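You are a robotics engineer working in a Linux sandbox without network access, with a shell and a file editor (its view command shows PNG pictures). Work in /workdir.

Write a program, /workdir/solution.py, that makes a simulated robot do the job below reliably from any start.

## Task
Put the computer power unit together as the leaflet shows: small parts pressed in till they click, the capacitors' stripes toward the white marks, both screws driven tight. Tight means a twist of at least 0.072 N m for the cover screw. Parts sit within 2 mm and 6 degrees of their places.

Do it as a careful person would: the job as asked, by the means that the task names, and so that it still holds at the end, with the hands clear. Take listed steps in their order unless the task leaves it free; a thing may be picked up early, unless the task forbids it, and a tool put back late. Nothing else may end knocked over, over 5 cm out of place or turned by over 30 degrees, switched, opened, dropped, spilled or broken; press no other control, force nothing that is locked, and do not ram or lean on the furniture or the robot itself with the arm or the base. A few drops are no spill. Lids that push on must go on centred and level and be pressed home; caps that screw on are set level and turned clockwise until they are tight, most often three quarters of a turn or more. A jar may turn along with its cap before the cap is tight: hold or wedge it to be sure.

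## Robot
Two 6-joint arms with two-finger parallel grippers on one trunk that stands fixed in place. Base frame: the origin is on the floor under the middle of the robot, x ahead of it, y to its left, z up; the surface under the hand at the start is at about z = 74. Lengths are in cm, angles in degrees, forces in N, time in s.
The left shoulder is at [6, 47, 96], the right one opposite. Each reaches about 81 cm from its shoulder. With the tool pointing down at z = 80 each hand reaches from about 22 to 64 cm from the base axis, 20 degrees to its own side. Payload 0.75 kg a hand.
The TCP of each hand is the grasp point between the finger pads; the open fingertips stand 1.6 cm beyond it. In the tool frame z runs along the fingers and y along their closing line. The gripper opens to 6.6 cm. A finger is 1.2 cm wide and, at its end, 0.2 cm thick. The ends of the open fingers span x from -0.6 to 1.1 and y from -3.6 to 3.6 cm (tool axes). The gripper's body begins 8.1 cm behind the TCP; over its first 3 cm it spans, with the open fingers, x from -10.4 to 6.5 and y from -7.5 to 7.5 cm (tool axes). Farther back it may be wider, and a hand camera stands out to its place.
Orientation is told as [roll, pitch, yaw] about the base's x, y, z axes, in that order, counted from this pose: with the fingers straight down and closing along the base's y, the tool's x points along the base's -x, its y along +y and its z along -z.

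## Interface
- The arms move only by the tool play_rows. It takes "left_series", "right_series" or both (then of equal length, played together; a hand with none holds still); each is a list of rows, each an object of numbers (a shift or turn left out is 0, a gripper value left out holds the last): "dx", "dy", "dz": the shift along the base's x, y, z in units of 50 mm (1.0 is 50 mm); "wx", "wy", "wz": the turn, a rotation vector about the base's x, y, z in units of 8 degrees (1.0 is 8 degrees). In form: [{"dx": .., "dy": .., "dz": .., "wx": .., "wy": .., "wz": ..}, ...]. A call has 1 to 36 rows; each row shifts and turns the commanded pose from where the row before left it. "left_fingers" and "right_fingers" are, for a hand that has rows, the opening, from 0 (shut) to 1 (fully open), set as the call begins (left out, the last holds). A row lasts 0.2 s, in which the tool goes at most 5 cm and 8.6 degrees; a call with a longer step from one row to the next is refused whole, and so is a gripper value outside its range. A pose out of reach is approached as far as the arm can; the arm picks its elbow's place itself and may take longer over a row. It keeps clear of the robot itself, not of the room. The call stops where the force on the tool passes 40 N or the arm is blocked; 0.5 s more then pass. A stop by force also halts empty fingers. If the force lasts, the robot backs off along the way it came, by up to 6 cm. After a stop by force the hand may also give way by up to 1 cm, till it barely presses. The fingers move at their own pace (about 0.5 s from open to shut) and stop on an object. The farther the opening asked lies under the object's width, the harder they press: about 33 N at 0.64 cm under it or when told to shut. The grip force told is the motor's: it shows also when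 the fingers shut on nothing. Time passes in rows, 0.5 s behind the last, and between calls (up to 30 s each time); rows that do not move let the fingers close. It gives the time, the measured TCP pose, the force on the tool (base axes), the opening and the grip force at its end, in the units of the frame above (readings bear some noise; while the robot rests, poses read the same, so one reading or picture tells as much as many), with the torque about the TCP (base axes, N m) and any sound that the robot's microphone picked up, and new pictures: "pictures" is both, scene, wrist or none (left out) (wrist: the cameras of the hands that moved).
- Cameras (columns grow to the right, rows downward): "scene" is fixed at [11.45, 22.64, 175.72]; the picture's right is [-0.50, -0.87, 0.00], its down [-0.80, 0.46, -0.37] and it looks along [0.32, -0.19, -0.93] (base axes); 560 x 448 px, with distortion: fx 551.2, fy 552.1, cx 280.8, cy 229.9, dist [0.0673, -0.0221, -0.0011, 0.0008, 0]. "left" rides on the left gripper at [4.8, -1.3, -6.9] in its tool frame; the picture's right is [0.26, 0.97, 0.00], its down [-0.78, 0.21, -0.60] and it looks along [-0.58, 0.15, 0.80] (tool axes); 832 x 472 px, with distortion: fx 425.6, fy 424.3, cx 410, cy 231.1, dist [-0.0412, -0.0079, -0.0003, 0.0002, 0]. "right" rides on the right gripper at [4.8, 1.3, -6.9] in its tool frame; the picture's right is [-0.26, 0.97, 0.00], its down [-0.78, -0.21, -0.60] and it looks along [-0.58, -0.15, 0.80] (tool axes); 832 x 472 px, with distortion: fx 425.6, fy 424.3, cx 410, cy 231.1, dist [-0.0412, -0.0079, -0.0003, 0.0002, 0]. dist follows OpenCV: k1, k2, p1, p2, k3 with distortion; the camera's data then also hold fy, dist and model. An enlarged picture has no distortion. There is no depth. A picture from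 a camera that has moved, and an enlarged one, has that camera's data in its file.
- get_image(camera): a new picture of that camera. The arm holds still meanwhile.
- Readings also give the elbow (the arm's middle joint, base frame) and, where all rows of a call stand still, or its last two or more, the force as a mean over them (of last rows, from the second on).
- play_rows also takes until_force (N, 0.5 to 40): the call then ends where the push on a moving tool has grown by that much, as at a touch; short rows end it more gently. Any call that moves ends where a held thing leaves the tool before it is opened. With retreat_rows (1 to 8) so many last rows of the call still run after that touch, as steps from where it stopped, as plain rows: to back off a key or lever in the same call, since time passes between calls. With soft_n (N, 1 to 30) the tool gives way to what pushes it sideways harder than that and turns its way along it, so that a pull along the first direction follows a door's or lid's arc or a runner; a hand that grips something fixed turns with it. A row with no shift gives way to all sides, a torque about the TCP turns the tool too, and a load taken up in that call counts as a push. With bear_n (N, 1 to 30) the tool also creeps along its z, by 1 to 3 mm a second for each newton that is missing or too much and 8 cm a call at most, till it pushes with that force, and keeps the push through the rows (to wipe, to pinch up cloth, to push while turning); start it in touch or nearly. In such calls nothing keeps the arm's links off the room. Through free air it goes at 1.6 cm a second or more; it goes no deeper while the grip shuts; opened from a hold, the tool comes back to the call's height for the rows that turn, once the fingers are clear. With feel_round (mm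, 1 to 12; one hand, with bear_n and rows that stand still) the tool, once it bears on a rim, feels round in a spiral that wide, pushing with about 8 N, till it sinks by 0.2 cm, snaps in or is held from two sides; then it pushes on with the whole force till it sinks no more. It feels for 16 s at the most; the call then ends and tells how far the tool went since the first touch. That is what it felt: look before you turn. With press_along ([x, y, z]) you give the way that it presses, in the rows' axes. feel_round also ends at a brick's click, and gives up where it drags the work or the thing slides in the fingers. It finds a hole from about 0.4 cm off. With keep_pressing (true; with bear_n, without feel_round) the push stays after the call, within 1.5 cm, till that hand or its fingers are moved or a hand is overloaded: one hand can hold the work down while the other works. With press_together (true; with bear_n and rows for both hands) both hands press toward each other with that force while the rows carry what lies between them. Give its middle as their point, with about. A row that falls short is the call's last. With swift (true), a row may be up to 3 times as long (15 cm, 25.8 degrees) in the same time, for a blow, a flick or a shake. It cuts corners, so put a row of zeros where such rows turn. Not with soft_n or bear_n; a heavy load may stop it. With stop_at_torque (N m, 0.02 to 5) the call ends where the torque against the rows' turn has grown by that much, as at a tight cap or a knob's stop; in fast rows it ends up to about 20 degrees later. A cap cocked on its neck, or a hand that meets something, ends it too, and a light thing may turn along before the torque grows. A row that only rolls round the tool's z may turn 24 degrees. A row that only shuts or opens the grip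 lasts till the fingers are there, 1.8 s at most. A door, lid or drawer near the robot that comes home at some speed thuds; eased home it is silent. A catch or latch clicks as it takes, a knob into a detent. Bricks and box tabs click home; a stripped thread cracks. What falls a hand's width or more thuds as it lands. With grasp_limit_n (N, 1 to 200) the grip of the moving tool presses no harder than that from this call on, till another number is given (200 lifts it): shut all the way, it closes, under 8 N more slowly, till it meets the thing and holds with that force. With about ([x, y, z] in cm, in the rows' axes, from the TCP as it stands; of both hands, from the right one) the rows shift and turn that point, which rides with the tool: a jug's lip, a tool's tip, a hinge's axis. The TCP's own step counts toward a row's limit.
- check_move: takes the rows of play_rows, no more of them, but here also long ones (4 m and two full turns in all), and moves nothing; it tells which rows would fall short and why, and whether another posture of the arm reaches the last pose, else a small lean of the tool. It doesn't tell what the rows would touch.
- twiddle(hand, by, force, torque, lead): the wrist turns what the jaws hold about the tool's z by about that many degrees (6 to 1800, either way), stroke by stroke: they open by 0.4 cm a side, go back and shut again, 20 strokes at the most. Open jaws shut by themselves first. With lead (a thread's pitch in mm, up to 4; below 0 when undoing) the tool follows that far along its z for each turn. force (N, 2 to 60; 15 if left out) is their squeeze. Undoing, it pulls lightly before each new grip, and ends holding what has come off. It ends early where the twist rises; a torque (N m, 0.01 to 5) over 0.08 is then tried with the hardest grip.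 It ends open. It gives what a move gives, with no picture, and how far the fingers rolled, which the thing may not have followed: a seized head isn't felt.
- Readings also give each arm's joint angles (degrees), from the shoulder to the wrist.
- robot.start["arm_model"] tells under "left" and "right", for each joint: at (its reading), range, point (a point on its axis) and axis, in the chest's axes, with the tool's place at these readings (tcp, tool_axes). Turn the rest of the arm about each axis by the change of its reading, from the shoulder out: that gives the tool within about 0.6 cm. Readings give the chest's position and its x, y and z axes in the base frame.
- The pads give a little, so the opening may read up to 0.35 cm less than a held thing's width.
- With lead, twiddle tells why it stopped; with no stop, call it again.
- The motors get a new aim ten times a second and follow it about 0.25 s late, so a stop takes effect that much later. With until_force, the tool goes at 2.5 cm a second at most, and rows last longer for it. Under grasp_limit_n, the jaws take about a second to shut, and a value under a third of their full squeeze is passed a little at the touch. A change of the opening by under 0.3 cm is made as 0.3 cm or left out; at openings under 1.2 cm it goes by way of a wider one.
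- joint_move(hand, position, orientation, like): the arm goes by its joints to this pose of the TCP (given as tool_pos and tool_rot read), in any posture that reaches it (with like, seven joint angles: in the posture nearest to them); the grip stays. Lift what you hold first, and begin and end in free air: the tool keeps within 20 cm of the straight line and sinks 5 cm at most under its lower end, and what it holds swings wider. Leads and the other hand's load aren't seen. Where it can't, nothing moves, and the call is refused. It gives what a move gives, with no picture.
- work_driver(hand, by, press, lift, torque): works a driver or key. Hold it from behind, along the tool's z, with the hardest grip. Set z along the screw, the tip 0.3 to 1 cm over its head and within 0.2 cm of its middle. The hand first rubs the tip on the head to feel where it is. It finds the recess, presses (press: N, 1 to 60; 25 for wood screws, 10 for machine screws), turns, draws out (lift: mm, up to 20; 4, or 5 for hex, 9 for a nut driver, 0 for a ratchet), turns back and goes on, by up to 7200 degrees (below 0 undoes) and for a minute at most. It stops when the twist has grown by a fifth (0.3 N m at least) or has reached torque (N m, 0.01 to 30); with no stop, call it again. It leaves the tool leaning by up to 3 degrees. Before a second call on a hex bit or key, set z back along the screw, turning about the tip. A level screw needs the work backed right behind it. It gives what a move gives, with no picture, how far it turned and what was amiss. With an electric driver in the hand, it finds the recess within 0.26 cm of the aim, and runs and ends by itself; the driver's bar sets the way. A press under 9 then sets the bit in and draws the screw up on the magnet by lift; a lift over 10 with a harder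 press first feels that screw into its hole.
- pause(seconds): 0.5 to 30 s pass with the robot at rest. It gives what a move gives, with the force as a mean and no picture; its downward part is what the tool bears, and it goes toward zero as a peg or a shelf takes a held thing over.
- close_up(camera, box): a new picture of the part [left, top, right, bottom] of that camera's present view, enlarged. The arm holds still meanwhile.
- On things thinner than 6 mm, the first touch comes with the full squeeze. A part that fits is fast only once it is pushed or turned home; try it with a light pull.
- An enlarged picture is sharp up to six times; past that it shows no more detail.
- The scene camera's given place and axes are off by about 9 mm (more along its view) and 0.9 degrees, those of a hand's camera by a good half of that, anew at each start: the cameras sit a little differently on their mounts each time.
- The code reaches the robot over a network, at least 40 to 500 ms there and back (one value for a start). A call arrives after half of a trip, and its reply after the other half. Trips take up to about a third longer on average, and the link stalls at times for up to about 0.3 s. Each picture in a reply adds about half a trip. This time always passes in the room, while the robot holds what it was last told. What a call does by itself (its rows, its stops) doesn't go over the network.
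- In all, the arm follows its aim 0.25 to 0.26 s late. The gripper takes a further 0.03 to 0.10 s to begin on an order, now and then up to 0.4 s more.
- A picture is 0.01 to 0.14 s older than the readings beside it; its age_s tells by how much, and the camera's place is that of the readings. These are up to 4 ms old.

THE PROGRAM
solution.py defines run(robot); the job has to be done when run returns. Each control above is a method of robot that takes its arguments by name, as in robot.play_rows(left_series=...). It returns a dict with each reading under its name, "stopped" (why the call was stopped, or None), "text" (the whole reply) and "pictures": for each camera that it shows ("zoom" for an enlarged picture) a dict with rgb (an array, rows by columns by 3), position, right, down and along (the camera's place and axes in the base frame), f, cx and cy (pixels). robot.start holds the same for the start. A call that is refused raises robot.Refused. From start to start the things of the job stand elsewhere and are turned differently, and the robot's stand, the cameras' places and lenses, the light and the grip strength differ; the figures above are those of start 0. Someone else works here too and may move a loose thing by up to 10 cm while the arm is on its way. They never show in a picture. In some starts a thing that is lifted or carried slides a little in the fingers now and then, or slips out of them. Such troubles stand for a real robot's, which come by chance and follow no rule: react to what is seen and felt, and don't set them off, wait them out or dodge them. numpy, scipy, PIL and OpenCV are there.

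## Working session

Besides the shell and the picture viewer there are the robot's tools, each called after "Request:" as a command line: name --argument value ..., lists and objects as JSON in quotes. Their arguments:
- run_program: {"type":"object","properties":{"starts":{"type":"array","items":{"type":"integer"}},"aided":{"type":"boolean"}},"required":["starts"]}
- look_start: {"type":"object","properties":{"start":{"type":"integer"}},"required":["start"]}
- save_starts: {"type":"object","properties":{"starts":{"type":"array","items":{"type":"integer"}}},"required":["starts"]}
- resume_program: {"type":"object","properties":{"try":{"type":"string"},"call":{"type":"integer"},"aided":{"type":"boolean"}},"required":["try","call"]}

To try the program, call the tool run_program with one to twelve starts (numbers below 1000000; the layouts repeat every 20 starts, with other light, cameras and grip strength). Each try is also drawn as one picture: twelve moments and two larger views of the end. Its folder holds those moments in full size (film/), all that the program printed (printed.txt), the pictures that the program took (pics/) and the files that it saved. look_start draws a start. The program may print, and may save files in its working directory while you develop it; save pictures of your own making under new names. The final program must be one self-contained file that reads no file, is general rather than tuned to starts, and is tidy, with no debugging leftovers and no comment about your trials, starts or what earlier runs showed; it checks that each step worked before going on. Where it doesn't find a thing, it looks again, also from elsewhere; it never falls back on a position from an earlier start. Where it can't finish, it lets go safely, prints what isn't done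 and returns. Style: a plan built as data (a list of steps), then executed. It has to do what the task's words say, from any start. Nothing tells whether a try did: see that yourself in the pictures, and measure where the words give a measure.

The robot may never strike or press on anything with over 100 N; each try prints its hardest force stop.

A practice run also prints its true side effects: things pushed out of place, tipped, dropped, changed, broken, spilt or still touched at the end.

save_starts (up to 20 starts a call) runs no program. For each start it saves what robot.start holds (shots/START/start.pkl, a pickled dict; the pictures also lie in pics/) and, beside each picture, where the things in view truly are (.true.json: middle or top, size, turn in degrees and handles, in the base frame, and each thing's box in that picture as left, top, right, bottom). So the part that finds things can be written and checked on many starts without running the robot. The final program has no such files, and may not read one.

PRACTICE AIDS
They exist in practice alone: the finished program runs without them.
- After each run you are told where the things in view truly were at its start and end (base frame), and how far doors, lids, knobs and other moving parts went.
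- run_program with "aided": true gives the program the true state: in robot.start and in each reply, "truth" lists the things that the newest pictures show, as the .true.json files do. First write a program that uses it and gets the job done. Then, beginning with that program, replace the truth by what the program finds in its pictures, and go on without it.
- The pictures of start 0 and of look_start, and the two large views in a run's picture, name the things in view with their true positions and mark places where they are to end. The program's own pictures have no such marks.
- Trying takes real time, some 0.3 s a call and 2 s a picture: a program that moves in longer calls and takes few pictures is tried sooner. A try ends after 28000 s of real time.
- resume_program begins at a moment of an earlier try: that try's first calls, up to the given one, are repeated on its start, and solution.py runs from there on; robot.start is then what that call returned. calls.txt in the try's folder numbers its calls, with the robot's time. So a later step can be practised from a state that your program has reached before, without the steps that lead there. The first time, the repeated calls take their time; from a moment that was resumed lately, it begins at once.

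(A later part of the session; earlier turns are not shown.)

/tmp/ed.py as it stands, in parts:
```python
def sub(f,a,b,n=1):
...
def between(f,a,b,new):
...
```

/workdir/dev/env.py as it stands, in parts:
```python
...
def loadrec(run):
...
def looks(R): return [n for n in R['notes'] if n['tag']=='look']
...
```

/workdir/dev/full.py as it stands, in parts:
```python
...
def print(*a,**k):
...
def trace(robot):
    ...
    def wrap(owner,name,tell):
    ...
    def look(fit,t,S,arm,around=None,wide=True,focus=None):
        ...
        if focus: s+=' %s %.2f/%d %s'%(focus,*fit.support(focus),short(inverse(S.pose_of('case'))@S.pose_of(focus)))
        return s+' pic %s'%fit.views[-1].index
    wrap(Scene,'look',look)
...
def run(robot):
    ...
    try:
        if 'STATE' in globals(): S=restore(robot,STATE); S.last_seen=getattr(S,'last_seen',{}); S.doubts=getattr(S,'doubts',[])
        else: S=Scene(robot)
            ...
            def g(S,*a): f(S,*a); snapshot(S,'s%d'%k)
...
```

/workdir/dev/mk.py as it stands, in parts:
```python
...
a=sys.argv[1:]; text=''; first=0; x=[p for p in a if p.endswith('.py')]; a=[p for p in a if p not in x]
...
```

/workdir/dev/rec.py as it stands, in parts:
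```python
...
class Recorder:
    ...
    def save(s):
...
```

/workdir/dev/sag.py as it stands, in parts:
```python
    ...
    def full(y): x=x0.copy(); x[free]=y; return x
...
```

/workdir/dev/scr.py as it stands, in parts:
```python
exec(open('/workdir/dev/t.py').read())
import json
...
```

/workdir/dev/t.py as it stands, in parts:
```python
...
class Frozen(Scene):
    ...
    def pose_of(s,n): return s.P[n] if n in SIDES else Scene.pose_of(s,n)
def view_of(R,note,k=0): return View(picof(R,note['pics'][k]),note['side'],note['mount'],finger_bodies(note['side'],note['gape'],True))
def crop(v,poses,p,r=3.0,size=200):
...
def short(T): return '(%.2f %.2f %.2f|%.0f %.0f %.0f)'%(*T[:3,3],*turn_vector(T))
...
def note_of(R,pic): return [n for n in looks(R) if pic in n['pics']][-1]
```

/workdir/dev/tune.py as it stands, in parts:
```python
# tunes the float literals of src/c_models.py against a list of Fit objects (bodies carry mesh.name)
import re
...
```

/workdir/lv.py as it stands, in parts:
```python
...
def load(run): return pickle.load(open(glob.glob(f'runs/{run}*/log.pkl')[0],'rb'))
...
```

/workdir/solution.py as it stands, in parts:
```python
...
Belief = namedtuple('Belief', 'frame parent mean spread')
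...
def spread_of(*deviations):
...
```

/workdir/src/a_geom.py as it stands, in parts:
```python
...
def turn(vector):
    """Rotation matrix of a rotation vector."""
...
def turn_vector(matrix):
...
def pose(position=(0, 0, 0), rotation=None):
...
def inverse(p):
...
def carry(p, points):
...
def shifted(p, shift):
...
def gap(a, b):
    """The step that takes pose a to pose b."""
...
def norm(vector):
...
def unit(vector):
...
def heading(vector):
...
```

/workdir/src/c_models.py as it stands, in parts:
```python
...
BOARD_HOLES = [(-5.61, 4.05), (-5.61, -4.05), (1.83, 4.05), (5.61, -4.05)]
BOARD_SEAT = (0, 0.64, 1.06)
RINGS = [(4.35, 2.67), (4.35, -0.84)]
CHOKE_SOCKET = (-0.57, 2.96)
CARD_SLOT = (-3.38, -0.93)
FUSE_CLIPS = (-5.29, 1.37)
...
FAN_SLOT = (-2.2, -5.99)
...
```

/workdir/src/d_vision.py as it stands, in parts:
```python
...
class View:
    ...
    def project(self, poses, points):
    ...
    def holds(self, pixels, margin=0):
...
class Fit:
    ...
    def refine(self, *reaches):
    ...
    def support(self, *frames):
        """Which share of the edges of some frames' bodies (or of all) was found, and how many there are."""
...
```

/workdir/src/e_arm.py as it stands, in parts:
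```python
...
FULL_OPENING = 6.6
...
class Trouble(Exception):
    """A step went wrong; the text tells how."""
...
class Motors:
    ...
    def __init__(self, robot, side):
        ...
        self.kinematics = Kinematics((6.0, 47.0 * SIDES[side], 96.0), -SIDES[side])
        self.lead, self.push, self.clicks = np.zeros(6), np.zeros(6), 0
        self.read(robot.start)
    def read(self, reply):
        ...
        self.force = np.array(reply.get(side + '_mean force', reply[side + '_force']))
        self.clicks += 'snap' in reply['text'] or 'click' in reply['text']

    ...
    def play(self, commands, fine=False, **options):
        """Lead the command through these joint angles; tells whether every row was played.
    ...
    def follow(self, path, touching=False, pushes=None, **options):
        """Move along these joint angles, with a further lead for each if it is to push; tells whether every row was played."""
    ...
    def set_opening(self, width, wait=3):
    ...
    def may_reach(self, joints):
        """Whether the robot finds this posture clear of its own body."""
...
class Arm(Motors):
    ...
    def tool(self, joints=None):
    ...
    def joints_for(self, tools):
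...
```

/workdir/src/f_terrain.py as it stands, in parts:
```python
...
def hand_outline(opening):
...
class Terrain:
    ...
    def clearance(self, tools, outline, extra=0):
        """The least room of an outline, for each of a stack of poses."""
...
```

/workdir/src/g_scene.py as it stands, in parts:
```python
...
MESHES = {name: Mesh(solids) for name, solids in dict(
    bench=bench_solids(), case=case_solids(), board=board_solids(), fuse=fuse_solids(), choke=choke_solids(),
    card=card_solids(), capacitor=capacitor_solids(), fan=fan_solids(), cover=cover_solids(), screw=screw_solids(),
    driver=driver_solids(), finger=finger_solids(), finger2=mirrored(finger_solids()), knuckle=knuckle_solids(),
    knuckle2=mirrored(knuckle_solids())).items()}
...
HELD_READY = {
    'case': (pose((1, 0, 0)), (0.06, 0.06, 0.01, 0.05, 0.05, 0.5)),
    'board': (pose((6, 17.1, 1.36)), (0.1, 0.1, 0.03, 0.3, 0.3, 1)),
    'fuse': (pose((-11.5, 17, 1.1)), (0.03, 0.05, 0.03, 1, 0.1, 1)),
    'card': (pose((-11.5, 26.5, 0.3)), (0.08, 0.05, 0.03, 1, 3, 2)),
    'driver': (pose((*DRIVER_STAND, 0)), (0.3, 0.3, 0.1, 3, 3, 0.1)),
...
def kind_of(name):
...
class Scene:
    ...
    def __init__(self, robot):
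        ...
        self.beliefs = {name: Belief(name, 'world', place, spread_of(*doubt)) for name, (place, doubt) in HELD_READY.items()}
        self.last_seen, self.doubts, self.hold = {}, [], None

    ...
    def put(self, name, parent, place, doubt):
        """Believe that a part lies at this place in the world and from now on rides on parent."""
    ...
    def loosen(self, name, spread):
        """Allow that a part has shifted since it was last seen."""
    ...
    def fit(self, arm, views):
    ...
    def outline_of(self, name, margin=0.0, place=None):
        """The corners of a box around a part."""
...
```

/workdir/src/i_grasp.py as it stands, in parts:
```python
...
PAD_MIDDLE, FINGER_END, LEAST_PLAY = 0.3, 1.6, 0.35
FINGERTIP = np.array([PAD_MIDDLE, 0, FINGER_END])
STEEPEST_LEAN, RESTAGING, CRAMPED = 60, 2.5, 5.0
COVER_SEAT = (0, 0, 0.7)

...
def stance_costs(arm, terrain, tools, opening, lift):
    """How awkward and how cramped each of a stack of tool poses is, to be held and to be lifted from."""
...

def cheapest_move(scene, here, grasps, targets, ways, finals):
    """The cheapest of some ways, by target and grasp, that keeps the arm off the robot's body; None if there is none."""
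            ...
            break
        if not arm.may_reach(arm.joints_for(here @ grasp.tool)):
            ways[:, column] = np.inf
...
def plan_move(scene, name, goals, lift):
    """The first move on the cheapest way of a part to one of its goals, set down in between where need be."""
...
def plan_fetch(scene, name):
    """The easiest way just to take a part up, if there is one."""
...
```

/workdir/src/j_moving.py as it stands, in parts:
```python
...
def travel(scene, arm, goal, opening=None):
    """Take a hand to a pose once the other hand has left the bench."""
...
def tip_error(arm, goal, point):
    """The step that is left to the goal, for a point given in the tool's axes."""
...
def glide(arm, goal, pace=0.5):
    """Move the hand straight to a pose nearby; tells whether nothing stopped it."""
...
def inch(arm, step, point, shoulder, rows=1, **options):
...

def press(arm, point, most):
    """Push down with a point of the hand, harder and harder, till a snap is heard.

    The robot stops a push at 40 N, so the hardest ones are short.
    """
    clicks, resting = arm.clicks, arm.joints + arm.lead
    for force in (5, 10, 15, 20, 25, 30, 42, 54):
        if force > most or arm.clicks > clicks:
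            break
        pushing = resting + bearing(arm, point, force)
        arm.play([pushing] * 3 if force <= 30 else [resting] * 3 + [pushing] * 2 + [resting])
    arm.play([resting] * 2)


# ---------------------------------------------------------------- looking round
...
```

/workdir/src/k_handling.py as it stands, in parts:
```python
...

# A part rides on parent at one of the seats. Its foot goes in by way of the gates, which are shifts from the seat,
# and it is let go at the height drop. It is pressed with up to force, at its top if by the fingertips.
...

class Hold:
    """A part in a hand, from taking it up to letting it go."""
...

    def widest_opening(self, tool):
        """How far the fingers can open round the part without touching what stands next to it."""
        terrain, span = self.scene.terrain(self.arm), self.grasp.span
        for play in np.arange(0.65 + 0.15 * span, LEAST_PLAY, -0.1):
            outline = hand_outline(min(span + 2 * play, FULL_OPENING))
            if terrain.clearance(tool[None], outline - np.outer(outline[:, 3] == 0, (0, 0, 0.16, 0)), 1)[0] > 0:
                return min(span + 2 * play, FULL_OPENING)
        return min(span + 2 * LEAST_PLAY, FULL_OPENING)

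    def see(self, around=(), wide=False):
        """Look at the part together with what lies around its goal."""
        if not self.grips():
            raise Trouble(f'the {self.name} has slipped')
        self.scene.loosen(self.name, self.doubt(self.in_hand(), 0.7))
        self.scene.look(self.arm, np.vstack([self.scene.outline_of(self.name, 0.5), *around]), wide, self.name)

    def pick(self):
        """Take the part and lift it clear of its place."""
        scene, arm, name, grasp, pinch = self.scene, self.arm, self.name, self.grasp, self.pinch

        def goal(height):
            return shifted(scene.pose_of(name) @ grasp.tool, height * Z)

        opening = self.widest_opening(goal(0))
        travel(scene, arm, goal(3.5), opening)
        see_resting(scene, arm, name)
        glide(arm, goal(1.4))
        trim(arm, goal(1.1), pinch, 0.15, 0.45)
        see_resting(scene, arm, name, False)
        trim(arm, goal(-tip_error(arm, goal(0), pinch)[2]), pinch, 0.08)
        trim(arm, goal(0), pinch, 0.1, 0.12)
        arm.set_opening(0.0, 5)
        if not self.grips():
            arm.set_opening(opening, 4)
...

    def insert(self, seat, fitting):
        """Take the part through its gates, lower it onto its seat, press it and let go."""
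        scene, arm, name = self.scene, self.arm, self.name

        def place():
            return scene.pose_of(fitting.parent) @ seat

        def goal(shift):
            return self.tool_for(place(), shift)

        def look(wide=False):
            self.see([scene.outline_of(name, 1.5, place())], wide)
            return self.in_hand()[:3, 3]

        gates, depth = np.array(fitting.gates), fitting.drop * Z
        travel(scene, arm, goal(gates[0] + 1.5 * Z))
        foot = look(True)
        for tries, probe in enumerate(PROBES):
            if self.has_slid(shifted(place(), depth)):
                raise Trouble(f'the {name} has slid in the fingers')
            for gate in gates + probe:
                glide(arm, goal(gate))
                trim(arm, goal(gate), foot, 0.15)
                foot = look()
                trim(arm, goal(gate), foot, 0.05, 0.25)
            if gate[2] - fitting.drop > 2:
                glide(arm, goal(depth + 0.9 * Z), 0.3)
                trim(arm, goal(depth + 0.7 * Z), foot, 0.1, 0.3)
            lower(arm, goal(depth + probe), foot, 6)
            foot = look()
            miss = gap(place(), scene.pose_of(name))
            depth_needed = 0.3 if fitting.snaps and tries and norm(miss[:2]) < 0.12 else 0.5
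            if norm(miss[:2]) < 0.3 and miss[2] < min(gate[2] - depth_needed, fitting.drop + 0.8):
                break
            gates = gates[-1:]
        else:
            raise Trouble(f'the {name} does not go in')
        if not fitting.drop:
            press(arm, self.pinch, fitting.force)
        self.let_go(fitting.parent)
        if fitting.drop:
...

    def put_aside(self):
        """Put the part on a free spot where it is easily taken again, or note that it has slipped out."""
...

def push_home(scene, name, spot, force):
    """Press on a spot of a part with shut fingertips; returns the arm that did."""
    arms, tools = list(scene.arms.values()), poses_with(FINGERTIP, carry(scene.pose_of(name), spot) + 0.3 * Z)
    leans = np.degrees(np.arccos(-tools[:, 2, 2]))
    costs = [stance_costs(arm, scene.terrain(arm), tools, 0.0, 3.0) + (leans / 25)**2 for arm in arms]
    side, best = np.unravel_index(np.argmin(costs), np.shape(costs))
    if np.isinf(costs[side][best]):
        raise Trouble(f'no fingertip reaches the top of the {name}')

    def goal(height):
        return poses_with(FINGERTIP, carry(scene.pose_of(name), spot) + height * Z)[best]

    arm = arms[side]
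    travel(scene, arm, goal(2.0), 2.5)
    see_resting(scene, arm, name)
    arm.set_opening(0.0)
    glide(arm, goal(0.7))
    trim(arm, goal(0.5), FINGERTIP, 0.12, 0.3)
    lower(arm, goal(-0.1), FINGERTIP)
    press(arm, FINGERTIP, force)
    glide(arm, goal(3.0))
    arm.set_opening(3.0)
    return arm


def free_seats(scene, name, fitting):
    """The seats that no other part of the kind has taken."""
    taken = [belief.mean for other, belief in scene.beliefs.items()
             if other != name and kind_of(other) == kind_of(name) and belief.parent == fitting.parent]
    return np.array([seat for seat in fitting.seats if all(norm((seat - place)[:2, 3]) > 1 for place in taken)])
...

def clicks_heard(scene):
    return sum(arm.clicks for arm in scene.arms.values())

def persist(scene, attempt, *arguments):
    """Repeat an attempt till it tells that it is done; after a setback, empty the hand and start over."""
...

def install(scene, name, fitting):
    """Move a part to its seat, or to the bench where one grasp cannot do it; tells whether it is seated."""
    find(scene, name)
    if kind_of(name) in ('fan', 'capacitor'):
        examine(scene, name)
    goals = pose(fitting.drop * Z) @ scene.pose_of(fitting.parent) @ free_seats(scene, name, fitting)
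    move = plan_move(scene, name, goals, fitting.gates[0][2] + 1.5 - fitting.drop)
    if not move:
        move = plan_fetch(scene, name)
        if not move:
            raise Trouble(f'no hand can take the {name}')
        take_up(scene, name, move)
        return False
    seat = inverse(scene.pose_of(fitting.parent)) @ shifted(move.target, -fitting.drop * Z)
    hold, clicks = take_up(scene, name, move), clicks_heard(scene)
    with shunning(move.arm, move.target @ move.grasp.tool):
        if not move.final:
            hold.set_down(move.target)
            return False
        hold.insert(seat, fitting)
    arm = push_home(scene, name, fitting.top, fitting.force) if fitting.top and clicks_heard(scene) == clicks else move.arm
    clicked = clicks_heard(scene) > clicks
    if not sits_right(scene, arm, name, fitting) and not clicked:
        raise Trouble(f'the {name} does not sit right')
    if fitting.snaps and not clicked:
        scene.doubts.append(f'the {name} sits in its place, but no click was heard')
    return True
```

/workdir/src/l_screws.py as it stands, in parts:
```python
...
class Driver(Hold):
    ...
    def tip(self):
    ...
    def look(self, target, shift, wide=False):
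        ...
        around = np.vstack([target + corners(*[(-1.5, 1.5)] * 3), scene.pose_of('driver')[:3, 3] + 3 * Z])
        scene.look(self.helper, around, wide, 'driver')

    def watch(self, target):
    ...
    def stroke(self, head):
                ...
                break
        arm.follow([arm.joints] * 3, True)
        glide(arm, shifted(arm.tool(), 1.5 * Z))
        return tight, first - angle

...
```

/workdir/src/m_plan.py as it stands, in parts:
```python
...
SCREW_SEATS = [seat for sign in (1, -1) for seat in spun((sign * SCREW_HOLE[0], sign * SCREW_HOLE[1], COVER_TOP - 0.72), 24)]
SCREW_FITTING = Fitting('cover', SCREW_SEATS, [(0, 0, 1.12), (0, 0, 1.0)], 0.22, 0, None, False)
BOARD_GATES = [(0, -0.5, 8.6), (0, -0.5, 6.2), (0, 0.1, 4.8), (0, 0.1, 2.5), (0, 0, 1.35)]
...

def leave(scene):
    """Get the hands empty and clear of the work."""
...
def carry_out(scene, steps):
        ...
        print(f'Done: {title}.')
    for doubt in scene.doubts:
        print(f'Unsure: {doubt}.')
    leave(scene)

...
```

```bash
cd /workdir && grep -h "Setback" runs/03[5-9]*/trace.txt runs/03[5-9]*/printed.txt 2>/dev/null | sed 's/ [12]\b//' | sort | uniq -c | sort -rn | head -30; for d in runs/037* runs/039*; do echo -n "$d: "; grep -c "left the tool\|leaves the tool\|slipped" $d/trace.txt; done 2>/dev/null | grep -v ": 0"; cat > /tmp/a.py <<'EOF'
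exec(open('/workdir/dev/t.py').read())
import collections,re
C=collections.Counter()
for s in range(20,32):
    R=loadrec('039_start%d'%s)
    for n,k,r in R['log']:
        for l in r.get('text','').split('\n'):
            if 'heard' in l or 'stopped' in l: C[(n,re.sub(r'[-\d.]+','#',l)[:170])]+=1
for k,v in C.most_common(): print(v,k)
EOF
python3 /tmp/a.py
```

```text
    206 Setback: there is no place to put the screw down.
     60 Setback: there is no place to put the fuse down.
     53 Setback: no hand can take the screw.
     52 Setback: the screw is not to be found.
     16 Setback: the fingers did not close on the screw.
     14 Setback: the screw is not where it was.
     14 Setback: no grasp takes the fan to its place.
     11 Setback: the choke is not where it was.
      9 Setback: the screw does not go in.
      5 Setback: the fingers get no grip on the screw.
      5 Setback: the cover is not to be found.
      5 Setback: no hand can take the fuse.
      5 Setback: no hand can take the choke.
      3 Setback: the right hand was stopped on its way.
      2 Setback: the screw has slid in the fingers.
      2 Setback: the screw does not sit right.
      2 Setback: the fuse does not go in.
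      2 Setback: the fan is not where it was.
      2 Setback: the cover is not where it was.
      2 Setback: the capacitor is not where it was.
runs/039_start24: 2
runs/039_start26: 2
runs/039_start27: 3
runs/039_start29: 1
runs/039_start30: 1
runs/039_start31: 1
40 ('play_rows', 'heard: snap')
21 ('play_rows', 'stopped in row # (left hand): the force on the tool passed its limit at # N (the readings are from after the stop); the commanded pose is now the measured one')
9 ('play_rows', 'stopped in row # (left hand): the held thing left the tool; the commanded pose is now the measured one')
1 ('play_rows', 'stopped in row # (right hand): the held thing left the tool; the commanded pose is now the measured one')
```

```bash
cd /workdir && for s in 24 26 27 29 30 31; do echo == $s; grep -B2 -A3 "left the tool" runs/039_start$s/trace.txt | cut -c1-175; done | head -90
```

```text
== 24
  [863 t1712] trim left [ 0.05 -0.04  0.21 -0.22 -1.12 -0.09]
  [864 t1714] lower left [ 0.01 -0.01 -0.28 -0.07 -1.05  0.51] F [-6.3  7.1  5.8]
  [866 t1721] PLAY left False: stops so far: 1, the hardest at 40 N | stopped in row 23 (left hand): the held thing left the tool; the commanded pose is now the measured one
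  [868 t1728] turned 1773
  [869 t1728] look lz reg 0.86/153 pic 241
  [874 t1737] trim left [-0.06  0.03 -0.14  0.22  0.13  0.4 ]
--
  [903 t1823] trim left [-0.05  0.05 -0.11  0.28 -0.13 -0.16]
  [904 t1825] lower left [-0.05 -0.02 -0.2  -0.16 -0.54  0.55] F [ 2.5 -2.8 11.1]
  [906 t1833] PLAY left False: stops so far: 1, the hardest at 40 N | stopped in row 24 (left hand): the held thing left the tool; the commanded pose is now the measured one
  [908 t1840] turned 2566
  [909 t1840] look lz reg 0.87/133 pic 246
  [910 t1843] trim left [-0.02 -0.08  0.04  0.01  0.32 -0.3 ]
== 26
  [372 t669] look rz reg 0.70/244 capacitor 1 0.76/152 (13.12 -1.58 3.63|41 -82 43) pic 108
  [372 t669] picked capacitor 1 opening 2.04
  [374 t678] PLAY right False: stops so far: 5, the hardest at 59 N | stopped in row 6 (right hand): the held thing left the tool; the commanded pose is now the measured one
Setback: the right hand was stopped on its way.
  [375 t679] FORGET capacitor 1
  [378 t683] travel right (10.38 -4.25 19.38|-134 -106 -42) q [ 46  35  65  -2  55 146] cpu 0.1
--
  [1317 t2726] trim left [-0.    0.04 -0.08 -0.18 -0.2  -0.18]
  [1318 t2729] lower left [-0.03 -0.01 -0.23 -0.52 -0.52  0.27] F [-3.8  5.2  5.4]
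  [1320 t2737] PLAY left False: stops so far: 5, the hardest at 59 N | stopped in row 24 (left hand): the held thing left the tool; the commanded pose is now the measured one
  [1323 t2746] turned 2764
SNAP s14 call 1323
Done: run the second screw down.
== 27
  [813 t1569] trim left [-0.01 -0.07 -0.2  -0.09 -0.31 -0.15]
  [814 t1570] lower left [ 0.01 -0.13 -0.32 -0.3  -0.55  0.45] F [-4.5  6.6  7.8]
  [816 t1578] PLAY left False: stopped in row 28 (left hand): the held thing left the tool; the commanded pose is now the measured one
  [818 t1586] turned 1794
  [819 t1586] look lz reg 0.89/558 pic 241
  [822 t1591] trim left [-0.01 -0.02 -0.1   0.09  0.18 -0.5 ]
--
  [840 t1638] trim left [ 0.04 -0.03  0.19 -0.37 -0.35 -0.15]
  [841 t1639] lower left [ 0.01 -0.02 -0.3  -0.38 -0.22  0.45] F [-2.4  3.5  7.6]
  [843 t1646] PLAY left False: stopped in row 21 (left hand): the held thing left the tool; the commanded pose is now the measured one
  [845 t1652] turned 2237
  [846 t1652] look lz reg 0.89/578 pic 244
  [851 t1660] trim left [-0.06 -0.   -0.12  0.39  0.04 -0.27]
--
  [859 t1682] trim left [ 0.02 -0.02  0.07  0.06 -0.63 -0.31]
  [860 t1684] lower left [ 0.01 -0.02 -0.35  0.04 -0.66  0.69] F [-2.4  2.7  8.1]
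  [862 t1691] PLAY left False: stopped in row 23 (left hand): the held thing left the tool; the commanded pose is now the measured one
  [864 t1698] turned 2526
  [865 t1698] look lz reg 0.89/555 pic 246
  [865 t1698] trim left [ 0.06 -0.01 -0.17 -0.05  0.09 -0.14]
== 29
  [922 t1574] trim left [ 0.06  0.02 -0.24 -0.05  0.07  0.15]
  [923 t1576] lower left [-0.03 -0.04 -0.22 -0.5   0.09 -0.01] F [ 1.5 -0.7  7.4]
  [925 t1584] PLAY left False: stopped in row 29 (left hand): the held thing left the tool; the commanded pose is now the measured one
  [927 t1592] turned 2305
  [928 t1592] look lz reg 0.88/90 pic 264
  [930 t1595] trim left [-0.06 -0.01  0.1   0.15  0.5  -0.03]
== 30
  [827 t1520] trim left [ 0.04  0.02 -0.1  -0.19 -0.53 -0.01]
  [828 t1521] lower left [-0.01 -0.04 -0.26 -0.39 -0.63  0.06] F [-0.1  0.2  6.9]
  [830 t1530] PLAY left False: stopped in row 30 (left hand): the held thing left the tool; the commanded pose is now the measured one
  [832 t1538] turned 2635
  [833 t1538] look lz reg 0.90/445 pic 245
  [833 t1538] trim left [-0.02 -0.06 -0.13  0.06  0.19  0.29]
== 31
  [1043 t2169] trim left [-0.03 -0.03  0.07  0.08  1.02 -0.05]
  [1044 t2171] lower left [-0.13  0.15 -0.27  0.62  1.23  0.67] F [-7.6 10.3  6.6]
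  [1046 t2177] PLAY left False: stops so far: 10, the hardest at 59 N | stopped in row 19 (left hand): the held thing left the tool; the commanded pose is now the measured one
  [1048 t2184] turned 1918
  [1049 t2184] look lz reg 0.83/525 pic 280
  [1055 t2194] trim left [-0.04  0.06 -0.07  0.04  0.25 -0.5 ]
```

```bash
cd /workdir && export OMP_NUM_THREADS=1 OPENBLAS_NUM_THREADS=1; cat > /tmp/a.py <<'EOF'
exec(open('/workdir/dev/t.py').read())
import collections
D=collections.defaultdict(list)
for s in range(20,32):
    R=loadrec('039_start%d'%s); E=collections.defaultdict(list)
    for n in looks(R):
        P=n['poses']
        for k,p in n['parents'].items():
            if (p in('case','board') or k=='case') and n['support'][k][1]>60 and n['support'][k][0]>0.6:
                T=inverse(P[p])@P[k]; 
                if T[0,0]<0: T=T@pose(rotation=turn(180*Z))
                E[k if kind_of(k)!='capacitor' else k].append(np.r_[T[:3,3],turn_vector(T)])
    for k,v in E.items(): D[k].append(np.median(v[len(v)//3:],0))
for k,v in D.items(): print(k,len(v),'median',np.median(v,0),'sd',np.std(v,0))
EOF
python3 /tmp/a.py; python3 - <<'EOF'
import pickle,numpy as np
out,*_=pickle.load(open('/workdir/runs/040_start1/body.pkl','rb'))
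print([t for _,_,t in out if 'body' in t][0][:600])
EOF
```

```text
case 12 median [ 1.01 -0.02  0.03 -0.03 -0.02 -0.12] sd [0.04 0.02 0.03 0.1  0.21 0.08]
board 11 median [-0.03  0.62  1.09 -0.03  0.1   0.  ] sd [0.04 0.03 0.02 0.16 0.32 0.12]
fuse 10 median [-5.28  1.32  1.13  0.11  0.14  0.07] sd [0.01 0.07 0.15 1.3  0.63 0.31]
choke 9 median [-0.56  2.97  0.07 -0.17 -0.09 -0.39] sd [0.13 0.6  0.27 3.01 2.23 0.8 ]
card 8 median [-3.38 -0.96  0.2  -0.23  0.19 -0.7 ] sd [0.04 0.02 0.01 0.19 0.7  0.42]
capacitor 1 7 median [ 4.27 -0.86  0.04 -0.03  0.95  0.2 ] sd [0.02 0.05 0.04 0.74 0.58 1.69]
capacitor 2 8 median [4.27 2.66 0.06 0.19 0.75 0.37] sd [0.05 0.05 0.05 0.62 0.65 1.31]
fan 8 median [-2.2  -5.98  0.3   0.15 -0.08 -0.03] sd [0.11 0.05 0.15 0.41 0.43 0.13]
cover 8 median [-0.01  0.01  0.75 -0.   -0.18  0.06] sd [0.02 0.06 0.02 0.18 0.23 0.14]
left hand would fall short: row 5 (row 5: the arm would meet the robot's body; short by 4.3 cm and 16.0 degrees; no clear posture reaches the last pose from here)
```

```bash
cd /workdir && export OMP_NUM_THREADS=1 OPENBLAS_NUM_THREADS=1; sed -n 1,60p src/b_mesh.py | head -50; rm -f v/a.png; cat > /tmp/a.py <<'EOF'
exec(open('/workdir/dev/t.py').read())
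R=loadrec('039_start22')
p=np.array([15.8,10,-0.6]); ims=[]
for n in looks(R):
    v=view_of(R,n); px=v.project(n['poses'],p[None])
    if v.holds(px,10).all() and n['pics'][0]>12:
        im=crop(v,n['poses'],p,3.0,200); cv2.putText(im,str(n['pics'][0]),(3,15),0,0.5,(255,0,0),1); ims.append(im)
print(len(ims))
ims=ims[:16]; ims+= [ims[0]*0]*(-len(ims)%8)
from PIL import Image
Image.fromarray(np.vstack([np.hstack(ims[k:k+8]) for k in range(0,len(ims),8)])).save('v/a.png')
EOF
python3 /tmp/a.py
```

```text
# ---------------------------------------------------------------- shapes
# A solid is (vertices, triangles, paint). A paint is a colour and whether it
# looks alike in every light, which bare metal does not.

PAINTS = {
    'brown': (100, 79, 66, True), 'grey': (160, 160, 160, True), 'black': (30, 30, 31, True),
    'slate': (62, 62, 66, True), 'ochre': (160, 115, 45, True), 'yellow': (205, 170, 30, True),
    'ivory': (205, 200, 182, True), 'white': (215, 215, 215, True), 'blue': (34, 46, 88, True),
    'green': (40, 95, 50, True), 'orange': (215, 105, 45, True), 'red': (170, 35, 30, True),
    'copper': (145, 114, 42, True), 'line': (135, 115, 98, True), 'table': (140, 140, 138, False),
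    'steel': (150, 150, 150, False), 'brass': (170, 125, 40, False), 'hole': (60, 55, 50, False),
    'silver': (150, 145, 140, False), 'zinc': (112, 108, 104, False), 'label': (125, 122, 115, False),
}


def hull(points, paint):
    points = np.asarray(points, float)
    shell = ConvexHull(points)
    faces = shell.simplices.copy()
    a, b, c = (points[faces[:, k]] for k in range(3))
    inward = np.einsum('ij,ij->i', np.cross(b - a, c - a), shell.equations[:, :3]) < 0
    faces[inward] = faces[inward, ::-1]
    return [(points, faces, paint)]


def corners(xs, ys, zs):
    return np.array([(x, y, z) for x in xs for y in ys for z in zs], float)


CUBE_FACES = hull(corners((0, 1), (0, 1), (0, 1)), None)[0][1]


def box(xs, ys, zs, paint):
    return [(corners(xs, ys, zs), CUBE_FACES, paint)]


def rounded_box(xs, ys, zs, radius, paint):
    spans = np.array([xs, ys, zs], float)
    core = corners(*(spans + [radius, -radius]))
    fan = np.array([X, Y, Z, unit(X + Y), unit(X + Z), unit(Y + Z), unit(X + Y + Z)])
    return hull(np.vstack([c + radius * fan * s for c, s in zip(core, corners(*[(-1, 1)] * 3))]), paint)


def lathe(profile, paint, at=(0, 0, 0), sides=24):
    """A turned shape; its (radius, z) profile runs outward along the bottom, then up."""
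    angles = np.arange(sides) * 2 * np.pi / sides
    points = np.array([(r * np.cos(a), r * np.sin(a), z) for r, z in profile for a in angles])
    faces = []
    for level in range(len(profile) - 1):
        for k in range(sides):
80
```

View /workdir/v/a.png

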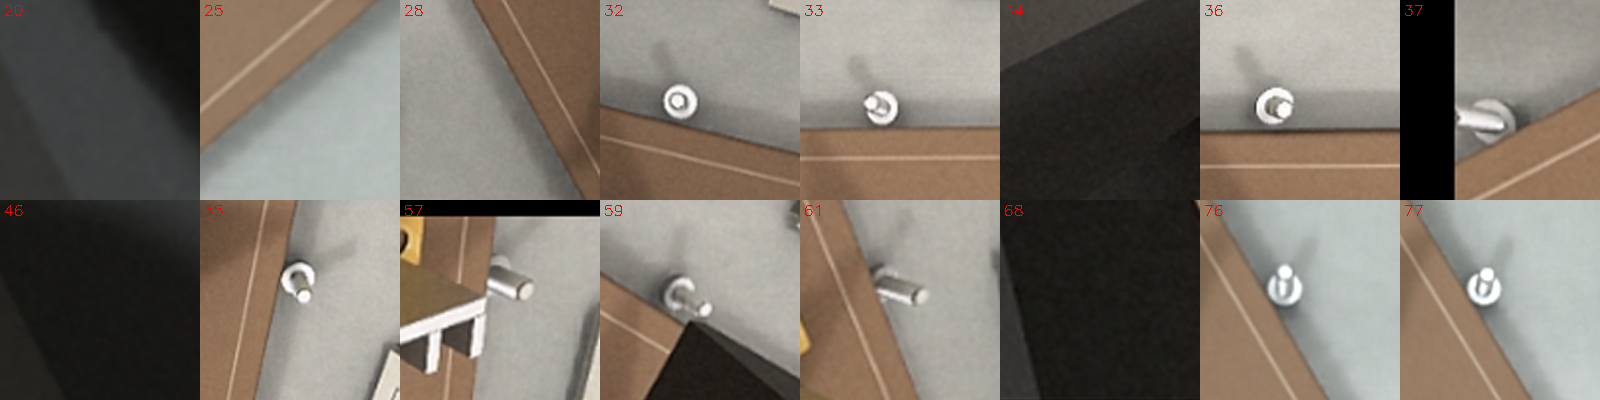

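```bash
cd /workdir && cp -r src src_039 && cat dev/ed.py && cat > /tmp/e.py <<'EOF'
exec(open('/workdir/dev/ed.py').read())
J,K,L,M,I,C='src/j_moving.py','src/k_handling.py','src/l_screws.py','src/m_plan.py','src/i_grasp.py','src/c_models.py'
# --- touch
sub(J,'''def press(arm, point, most):
    """Push down with a point of the hand, harder and harder, till a snap is heard.

    The robot stops a push at 40 N, so the hardest ones are short.
    """
    clicks, resting = arm.clicks, arm.joints + arm.lead
    for force in (5, 10, 15, 20, 25, 30, 42, 54):
        if force > most or arm.clicks > clicks:
            break
''','''def touch_down(arm, goal, point):
    """Let a point of the hand down in short steps, till it is as low as a goal or bears on something.

    A step that stalls is followed by a plain push, since more steps would drag the point sideways.
    """
    left, force = -tip_error(arm, goal, point)[2], 0.0
    while left > 0.05 and force <= 5.0:
        if force:
            arm.follow([arm.joints], True, bearing(arm, point, force)[None], fine=True)
        else:
            inch(arm, np.r_[-np.clip(left, 0.15, 0.25) * Z, 0, 0, 0], point, True, touching=True)
        before, left = left, -tip_error(arm, goal, point)[2]
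        force = 0.0 if before - left > 0.09 else force + 2.5


def press(arm, point, most):
    """Push down with a point of the hand, harder and harder, till a snap is heard.

    The robot stops a push at 40 N, so the hardest ones are short.
    """
    resting = arm.joints + arm.lead - arm.push
    for force in (5, 10, 15, 20, 25, 30, 42, 54):
        if force > most or arm.clicked:
            break
''')
sub(J,'''    arm.play([resting] * 2)
''','''    arm.play([resting] * 2)
    arm.push = np.zeros(6)
''')
E='src/e_arm.py'
sub(E,"self.lead, self.push, self.clicks = np.zeros(6), np.zeros(6), 0","self.lead, self.push, self.clicked = np.zeros(6), np.zeros(6), False")
sub(E,"self.clicks += 'snap' in reply['text'] or 'click' in reply['text']","self.clicked |= 'snap' in reply['text'] or 'click' in reply['text']")
# --- grasp opening
sub(I,'''def cheapest_move(''','''def roomy_opening(grasp):
    """How far the fingers open for a grasp where nothing is in their way."""
    return min(1.3 * grasp.span + 1.3, FULL_OPENING)


def cheapest_move(''')
sub(I,'''        if not arm.may_reach(arm.joints_for(here @ grasp.tool)):''','''        if abs(arm.opening - roomy_opening(grasp)) > 0.3:
            arm.set_opening(roomy_opening(grasp))
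        if not arm.may_reach(arm.joints_for(here @ grasp.tool)):''')
sub(I,"COVER_SEAT = (0, 0, 0.7)","COVER_SEAT = (0, 0, 0.73)")
sub(C,"BOARD_SEAT = (0, 0.64, 1.06)","BOARD_SEAT = (0, 0.64, 1.08)")
# --- handling
between(K,"# A part rides on parent","class Hold:",'''# A part rides on parent at one of the seats. Its foot gets there by way of the gates, which are shifts from the seat.
# It is held up at the height rim if it misses its way in, and sinks below the height inside if it finds it.
# It is let go at the height drop, and pressed with up to force, at its top if by the fingertips.
Fitting = namedtuple('Fitting', 'parent seats rim inside gates drop force top snaps', defaults=((), 0.0, 0, None, False))
CARD_HOLDER = Fitting('world', [HELD_READY['card'][0]], rim=1.6, inside=0.9, drop=0.2)
# Where the way in is felt for: along the camera's line of sight, which is least sure, and across it.
PROBES = 0.16 * np.array([(0, 0), (0, 0), (1, 0), (-1, 0), (0, 1), (0, -1), (2, 0), (-2, 0), (1, 1), (-1, -1), (1, -1), (-1, 1)])


def gates_of(fitting):
    return np.array([*fitting.gates, (0, 0, fitting.rim + 0.45)])


''')
between(K,"    def widest_opening(self, tool):","    def pick(self):",'''    def widest_opening(self, tool):
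        """How far the fingers can open round the part without touching what stands next to it."""
        terrain, least = self.scene.terrain(self.arm), min(self.grasp.span + 2 * LEAST_PLAY, FULL_OPENING)
        for opening in np.arange(roomy_opening(self.grasp), least, -0.2):
            outline = hand_outline(opening)
            if terrain.clearance(tool[None], outline - np.outer(outline[:, 3] == 0, (0, 0, 0.16, 0)), 1)[0] > 0:
                return opening
        return least

    def follow_swing(self, eye, fit):
        """Where a look has not shown the part as believed, try whether it has swung about where the fingers pinch it."""
        scene, name = self.scene, self.name
        belief, tries = scene.beliefs[name], []
        if fit.support(name)[0] > 0.5:
            return True
        for angle in range(-100, 101, 10):
            swung = pose(self.pinch, turn(angle * Y)) @ pose(-self.pinch) @ belief.mean
            scene.beliefs[name] = belief._replace(mean=swung, spread=self.doubt(swung, 2.0))
            tries.append(scene.fit(eye, fit.views[:1]).refine(14, 7, 4))
        best = max(tries, key=lambda other: other.support(name)[0] * (other.support(name)[1] > 0.5 * fit.support(name)[1]))
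        found = best.support(name)[0] > max(fit.support(name)[0] + 0.15, 0.55)
        scene.beliefs[name] = best.belief(name, belief.parent) if found else belief
        return found

    def see(self, around=(), wide=False, shift=0.7):
        """Look at the part together with what lies around its goal, allowing that it has shifted so much in the hand."""
        scene, arm, name = self.scene, self.arm, self.name
        if not self.grips():
            raise Trouble(f'the {name} has slipped')
        scene.loosen(name, self.doubt(self.in_hand(), shift))
        self.follow_swing(arm, scene.look(arm, np.vstack([scene.outline_of(name, 0.5), *around]), wide, name))

''')
between(K,"    def insert(self, seat, fitting):","    def put_aside(self):",'''    def insert(self, seat, fitting):
        """Take the part through its gates, feel for its way in, press it and let go."""
        scene, arm, name = self.scene, self.arm, self.name

        def place():
            return scene.pose_of(fitting.parent) @ seat

        def goal(shift):
            return self.tool_for(place(), shift)

        def look(wide=False, shift=0.7):
            self.see([scene.outline_of(name, 1.5, place())], wide, shift)
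            return gap(place(), scene.pose_of(name))[:3]

        def foot():
            return self.in_hand()[:3, 3]

        gates, aim, inside = gates_of(fitting), np.zeros(3), fitting.inside
        travel(scene, arm, goal(gates[0] + 1.5 * Z))
        look(True)
        ray = unit(scene.pose_of(name)[:3, 3] - (arm.tool() @ arm.mount)[:3, 3])
        for probe in np.c_[PROBES, np.zeros(len(PROBES))] @ turn(heading(ray) * Z).T:
            if self.has_slid(shifted(place(), fitting.drop * Z)):
                raise Trouble(f'the {name} has slid in the fingers')
            for gate in gates + aim + probe:
                glide(arm, goal(gate))
                trim(arm, goal(gate), foot(), 0.15)
                look()
                trim(arm, goal(gate), foot(), 0.05, 0.25)
            if fitting.rim - fitting.drop > 2:
                glide(arm, goal((fitting.drop + 0.7) * Z), 0.3)
                trim(arm, goal((fitting.drop + 0.5) * Z), foot(), 0.1, 0.3)
            touch_down(arm, goal((fitting.drop - 0.25) * Z), foot())
            miss = look()
            if arm.clicked or (norm((miss - aim)[:2]) < 0.35 and miss[2] < inside):
                press(arm, self.pinch, fitting.force * (not fitting.drop))
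                if arm.clicked or not fitting.snaps or look(shift=3.0)[2] < inside:
                    break
            elif abs(miss[2] - fitting.rim) < 0.45:
                # The part stands on the rim. What its height is seen wrong by tells the error along the line of sight.
                aim = (miss[2] - fitting.rim) * np.r_[ray[:2] * ray[2] / (ray[2]**2 + 0.04), 1].clip(-1.5, 1.5)
                inside = max(inside, miss[2] - (fitting.rim - fitting.inside) / 2 - 0.04)
            gates, inside = gates[-1:], max(inside, min(inside + 0.03, fitting.inside + 0.15))
        else:
            raise Trouble(f'the {name} does not go in')
        self.let_go(fitting.parent)
        scene.put(name, fitting.parent, place(), (0.1, 0.1, 0.1 + 0.15 * fitting.drop, 1, 1, 1))

''')
between(K,"def push_home(","def free_seats(",'''def push_home(scene, name, spot, force):
    """Press on a spot of a part with shut fingertips; returns the arm that did."""
    place, parent = scene.beliefs[name].mean, scene.beliefs[name].parent
    arms, tools = list(scene.arms.values()), poses_with(FINGERTIP, carry(scene.pose_of(name), spot) + 0.3 * Z)
    leans = np.degrees(np.arccos(-tools[:, 2, 2]))
    costs = [stance_costs(arm, scene.terrain(arm), tools, 0.0, 3.0) + (leans / 25)**2 for arm in arms]
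    side, best = np.unravel_index(np.argmin(costs), np.shape(costs))
    if np.isinf(costs[side][best]):
        raise Trouble(f'no fingertip reaches the top of the {name}')

    def goal(height):
        top = carry(scene.pose_of(name), spot)
        top[2] = max(top[2], carry(scene.pose_of(parent) @ place, spot)[2])
        return poses_with(FINGERTIP, top + height * Z)[best]

    arm = arms[side]
    travel(scene, arm, goal(2.0), 2.5)
    see_resting(scene, arm, name)
    arm.set_opening(0.0)
    glide(arm, goal(0.9))
    trim(arm, goal(0.7), FINGERTIP, 0.12, 0.3)
    touch_down(arm, goal(-0.7), FINGERTIP)
    press(arm, FINGERTIP, force)
    glide(arm, goal(3.0))
    arm.set_opening(3.0)
    return arm


''')
between(K,"def clicks_heard(","def persist(","")
between(K,"def install(",None,'''def install(scene, name, fitting):
    """Move a part to its seat, or to the bench where one grasp cannot do it; tells whether it is seated."""
    find(scene, name)
    if kind_of(name) in ('fan', 'capacitor'):
        examine(scene, name)
    goals = pose(fitting.drop * Z) @ scene.pose_of(fitting.parent) @ free_seats(scene, name, fitting)
    move = plan_move(scene, name, goals, gates_of(fitting)[0][2] + 1.5 - fitting.drop)
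    if not move:
        move = plan_fetch(scene, name)
        if not move:
            raise Trouble(f'no hand can take the {name}')
        take_up(scene, name, move)
        return False
    seat = inverse(scene.pose_of(fitting.parent)) @ shifted(move.target, -fitting.drop * Z)
    hold, arm = take_up(scene, name, move), move.arm
    for other in scene.arms.values():
        other.clicked = False
    with shunning(arm, move.target @ move.grasp.tool):
        if not move.final:
            hold.set_down(move.target)
            return False
        hold.insert(seat, fitting)
    if fitting.top and not arm.clicked:
        arm = push_home(scene, name, fitting.top, fitting.force)
    if fitting.snaps and not arm.clicked:
        raise Trouble(f'the {name} has not clicked')
    if not fitting.snaps and not sits_right(scene, arm, name, fitting):
        raise Trouble(f'the {name} does not sit right')
    scene.put(name, fitting.parent, scene.pose_of(fitting.parent) @ seat, (0.05, 0.05, 0.03, *[2 / MESHES[kind_of(name)].radius] * 3))
    return True
''')
# --- plan
between(M,"SCREW_FITTING =","def leave(",'''SCREW_FITTING = Fitting('cover', SCREW_SEATS, rim=0.78, inside=0.22, drop=0.2)
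BOARD_GATES = [(0, -0.5, 8.6), (0, -0.5, 6.2), (0, 0.1, 4.8), (0, 0.1, 2.5)]

PLAN = [
    ('look the bench over', get_bearings),
    ('have the screws within reach', persist, free_up, SCREWS),
    ('set the supply board on its pegs', persist, install, 'board',
     Fitting('case', spun(BOARD_SEAT, 1), rim=0.95, inside=0.5, gates=BOARD_GATES, force=15)),
    ('press in the fuse', persist, install, 'fuse',
     Fitting('board', spun((*FUSE_CLIPS, 1.07), 1), rim=0.52, inside=0.36, force=42, top=(0, 0, 0.31), snaps=True)),
    ('press in the choke', persist, install, 'choke',
     Fitting('board', spun((*CHOKE_SOCKET, 0.08), 2), rim=0.55, inside=0.25, force=54, top=(0, 0, 3.31), snaps=True)),
    ('press in the control card', persist, install, 'card',
     Fitting('board', spun((*CARD_SLOT, 0.15), 1), rim=0.56, inside=0.36, force=42, top=(0, 0, 4.63), snaps=True)),
    ('press in the first capacitor', persist, install, 'capacitor 1',
     Fitting('board', spun((*RINGS[1], 0.08), 1), rim=0.42, inside=0.3, force=42, top=(0, 0, 4.0), snaps=True)),
    ('press in the second capacitor', persist, install, 'capacitor 2',
     Fitting('board', spun((*RINGS[0], 0.08), 1), rim=0.42, inside=0.3, force=42, top=(0, 0, 4.0), snaps=True)),
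    ('slide in the fan', persist, install, 'fan',
     Fitting('case', spun((*FAN_SLOT, 0.25), 1), rim=4.8, inside=2.2, gates=[(0, 0.45, 8.7)], drop=1.6, force=20, top=(0, 0, 8.02))),
    ('have the screws within reach still', persist, free_up, SCREWS),
    ('put on the cover', persist, install, 'cover',
     Fitting('case', spun(COVER_SEAT, 2), rim=0.8, inside=0.6, gates=[(0, 0, 8.3)], force=10)),
    ('set the first screw in its hole', persist, install, 'screw 1', SCREW_FITTING),
    ('run the first screw down', persist, run_down, 'screw 1'),
    ('set the second screw in its hole', persist, install, 'screw 2', SCREW_FITTING),
    ('run the second screw down', persist, run_down, 'screw 2'),
    ('drive the first screw tight', tighten, 'screw 1'),
    ('drive the second screw tight', tighten, 'screw 2'),
    ('put the driver back', persist, hands_empty),
]


''')
# --- driver
sub(L,'''        scene.look(self.helper, around, wide, 'driver')
''','''        if not self.follow_swing(self.helper, scene.look(self.helper, around, wide, 'driver')):
            raise Trouble('the tip of the driver is not to be seen')
''')
sub(L,'''        arm.follow([arm.joints] * 3, True)
        glide(arm, shifted(arm.tool(), 1.5 * Z))
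''','''        swing(arm, head() - 0.3 * Z, self.hold(), angle, angle + 10, self.tip(), 3.0)
        glide(arm, shifted(arm.tool(), 1.5 * Z), 0.3)
''')
EOF
python3 /tmp/e.py; grep -n "def heading" -A4 src/a_geom.py; grep -n "clicks" src/*.py dev/*.py | grep -v "^dev/x[0-9]"
```

```text
def sub(f,a,b,n=1):
    f='/workdir/'+f; s=open(f).read(); assert s.count(a)>=1,(f,a); open(f,'w').write(s.replace(a,b) if n==0 else s.replace(a,b,n))
def between(f,a,b,new):
    f='/workdir/'+f; s=open(f).read(); i=s.index(a); j=s.index(b,i) if b else len(s); open(f,'w').write(s[:i]+new+s[j:])
68:def heading(vector):
69-    return math.degrees(math.atan2(vector[1], vector[0]))
70-
71-
72-DOWN = turn(180 * Y)
dev/full.py:27:    wrap(G,'press',lambda r,t,a,p,m:'pressed clicks %d'%a.clicks)
```

```bash
cd /workdir && cat > /tmp/e.py <<'EOF'
exec(open('/workdir/dev/ed.py').read())
K='src/k_handling.py'
sub(K,"aim = (miss[2] - fitting.rim) * np.r_[ray[:2] * ray[2] / (ray[2]**2 + 0.04), 1].clip(-1.5, 1.5)","aim = np.clip((miss[2] - fitting.rim) * np.r_[ray[:2] * ray[2] / (ray[2]**2 + 0.04), 1], -0.35, 0.35)")
sub('src/g_scene.py',"self.last_seen, self.doubts, self.hold = {}, [], None","self.last_seen, self.hold = {}, None")
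sub('src/m_plan.py','''    for doubt in scene.doubts:
        print(f'Unsure: {doubt}.')
''','')
sub('dev/full.py',"'pressed clicks %d'%a.clicks)","'pressed clicked %d'%a.clicked)\n    wrap(G,'touch_down',lambda r,t,a,g,p:'touch left %s F %s'%(tip_error(a,g,p),a.force))\n    wrap(Hold,'follow_swing',lambda r,t,H,e,f:f.support(H.name)[0]<=0.5 and 'SWING %s %s cpu %.0f'%(r,short(H.in_hand()),t))")
sub('dev/full.py',"; S.doubts=getattr(S,'doubts',[])","")
sub('dev/full.py',"        return s+' pic %s'%fit.views[-1].index","        if focus and S.hold and S.hold.name==focus: s+=' ray %s'%unit(S.pose_of(focus)[:3,3]-(arm.tool()@arm.mount)[:3,3])\n        return s+' pic %s'%fit.views[-1].index")
EOF
python3 /tmp/e.py; python3 dev/mk.py; python3 -m pyflakes solution.py 2>/dev/null | head; python3 -c "import ast;ast.parse(open('solution.py').read())"; cat > dev/chk.py <<'EOF'
exec(open('/workdir/dev/t.py').read())
R=loadrec('041_start23')
class A: pass
for pic in (8,9,12,14,15):
    n=note_of(R,pic); S=Frozen(n); 
    v=view_of(R,n,-1)
    class Eye:
        side='right'
        def belief(s): return Belief('right','world',n['poses']['right'],spread_of(.05,.05,.05,.2,.2,.2))
        def tool(s): return n['poses']['right']
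    eye=Eye(); S.beliefs={k:b._replace(spread=b.spread*0.05) for k,b in S.beliefs.items()}
    H=Hold.__new__(Hold); H.scene,H.arm,H.name=S,eye,'screw 1'; H.pinch=carry(S.beliefs['screw 1'].mean,np.array([0,0,1.33]))
    f=S.fit(eye,[v]).refine(6,4); sup=f.support('screw 1'); old=H.in_hand()
    f.support=lambda n:(min(sup[0],0.5),sup[1])
    t=time.process_time(); r=H.follow_swing(eye,f); g=S.fit(eye,[v]).refine(4)
    print(pic,sup,r,gap(old,H.in_hand()),g.support('screw 1'),'%.1f s'%(time.process_time()-t))
EOF
OMP_NUM_THREADS=1 OPENBLAS_NUM_THREADS=1 python3 dev/chk.py
```

```text
8 (np.float64(0.8217062735021166), np.float64(49.35000000000001)) True [ 0.1   0.04 -0.21 -0.32  9.55  0.42] (np.float64(0.8880772235398867), np.float64(155.4)) 6.4 s
9 (np.float64(0.8443237956802543), np.float64(25.55)) True [ -0.69  -0.     0.28  -0.01 -30.23   0.  ] (np.float64(0.9003663947490466), np.float64(12.949999999999998)) 5.4 s
12 (np.float64(0.6134636695055092), np.float64(22.399999999999995)) True [ -1.43   0.     0.39  -0.01 -71.7   -0.  ] (np.float64(0.8935983724423913), np.float64(13.299999999999997)) 5.6 s
14 (np.float64(0.4159304411509453), np.float64(40.60000000000001)) True [ -0.23  -0.05  -1.99   0.04 103.56   0.06] (np.float64(0.8486393110709448), np.float64(27.65)) 5.7 s
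15 (np.float64(0.6554141471752679), np.float64(25.200000000000003)) True [ -1.76  -0.     0.19  -0.   -89.28   0.03] (np.float64(0.889754621786477), np.float64(13.299999999999997)) 5.3 s
```

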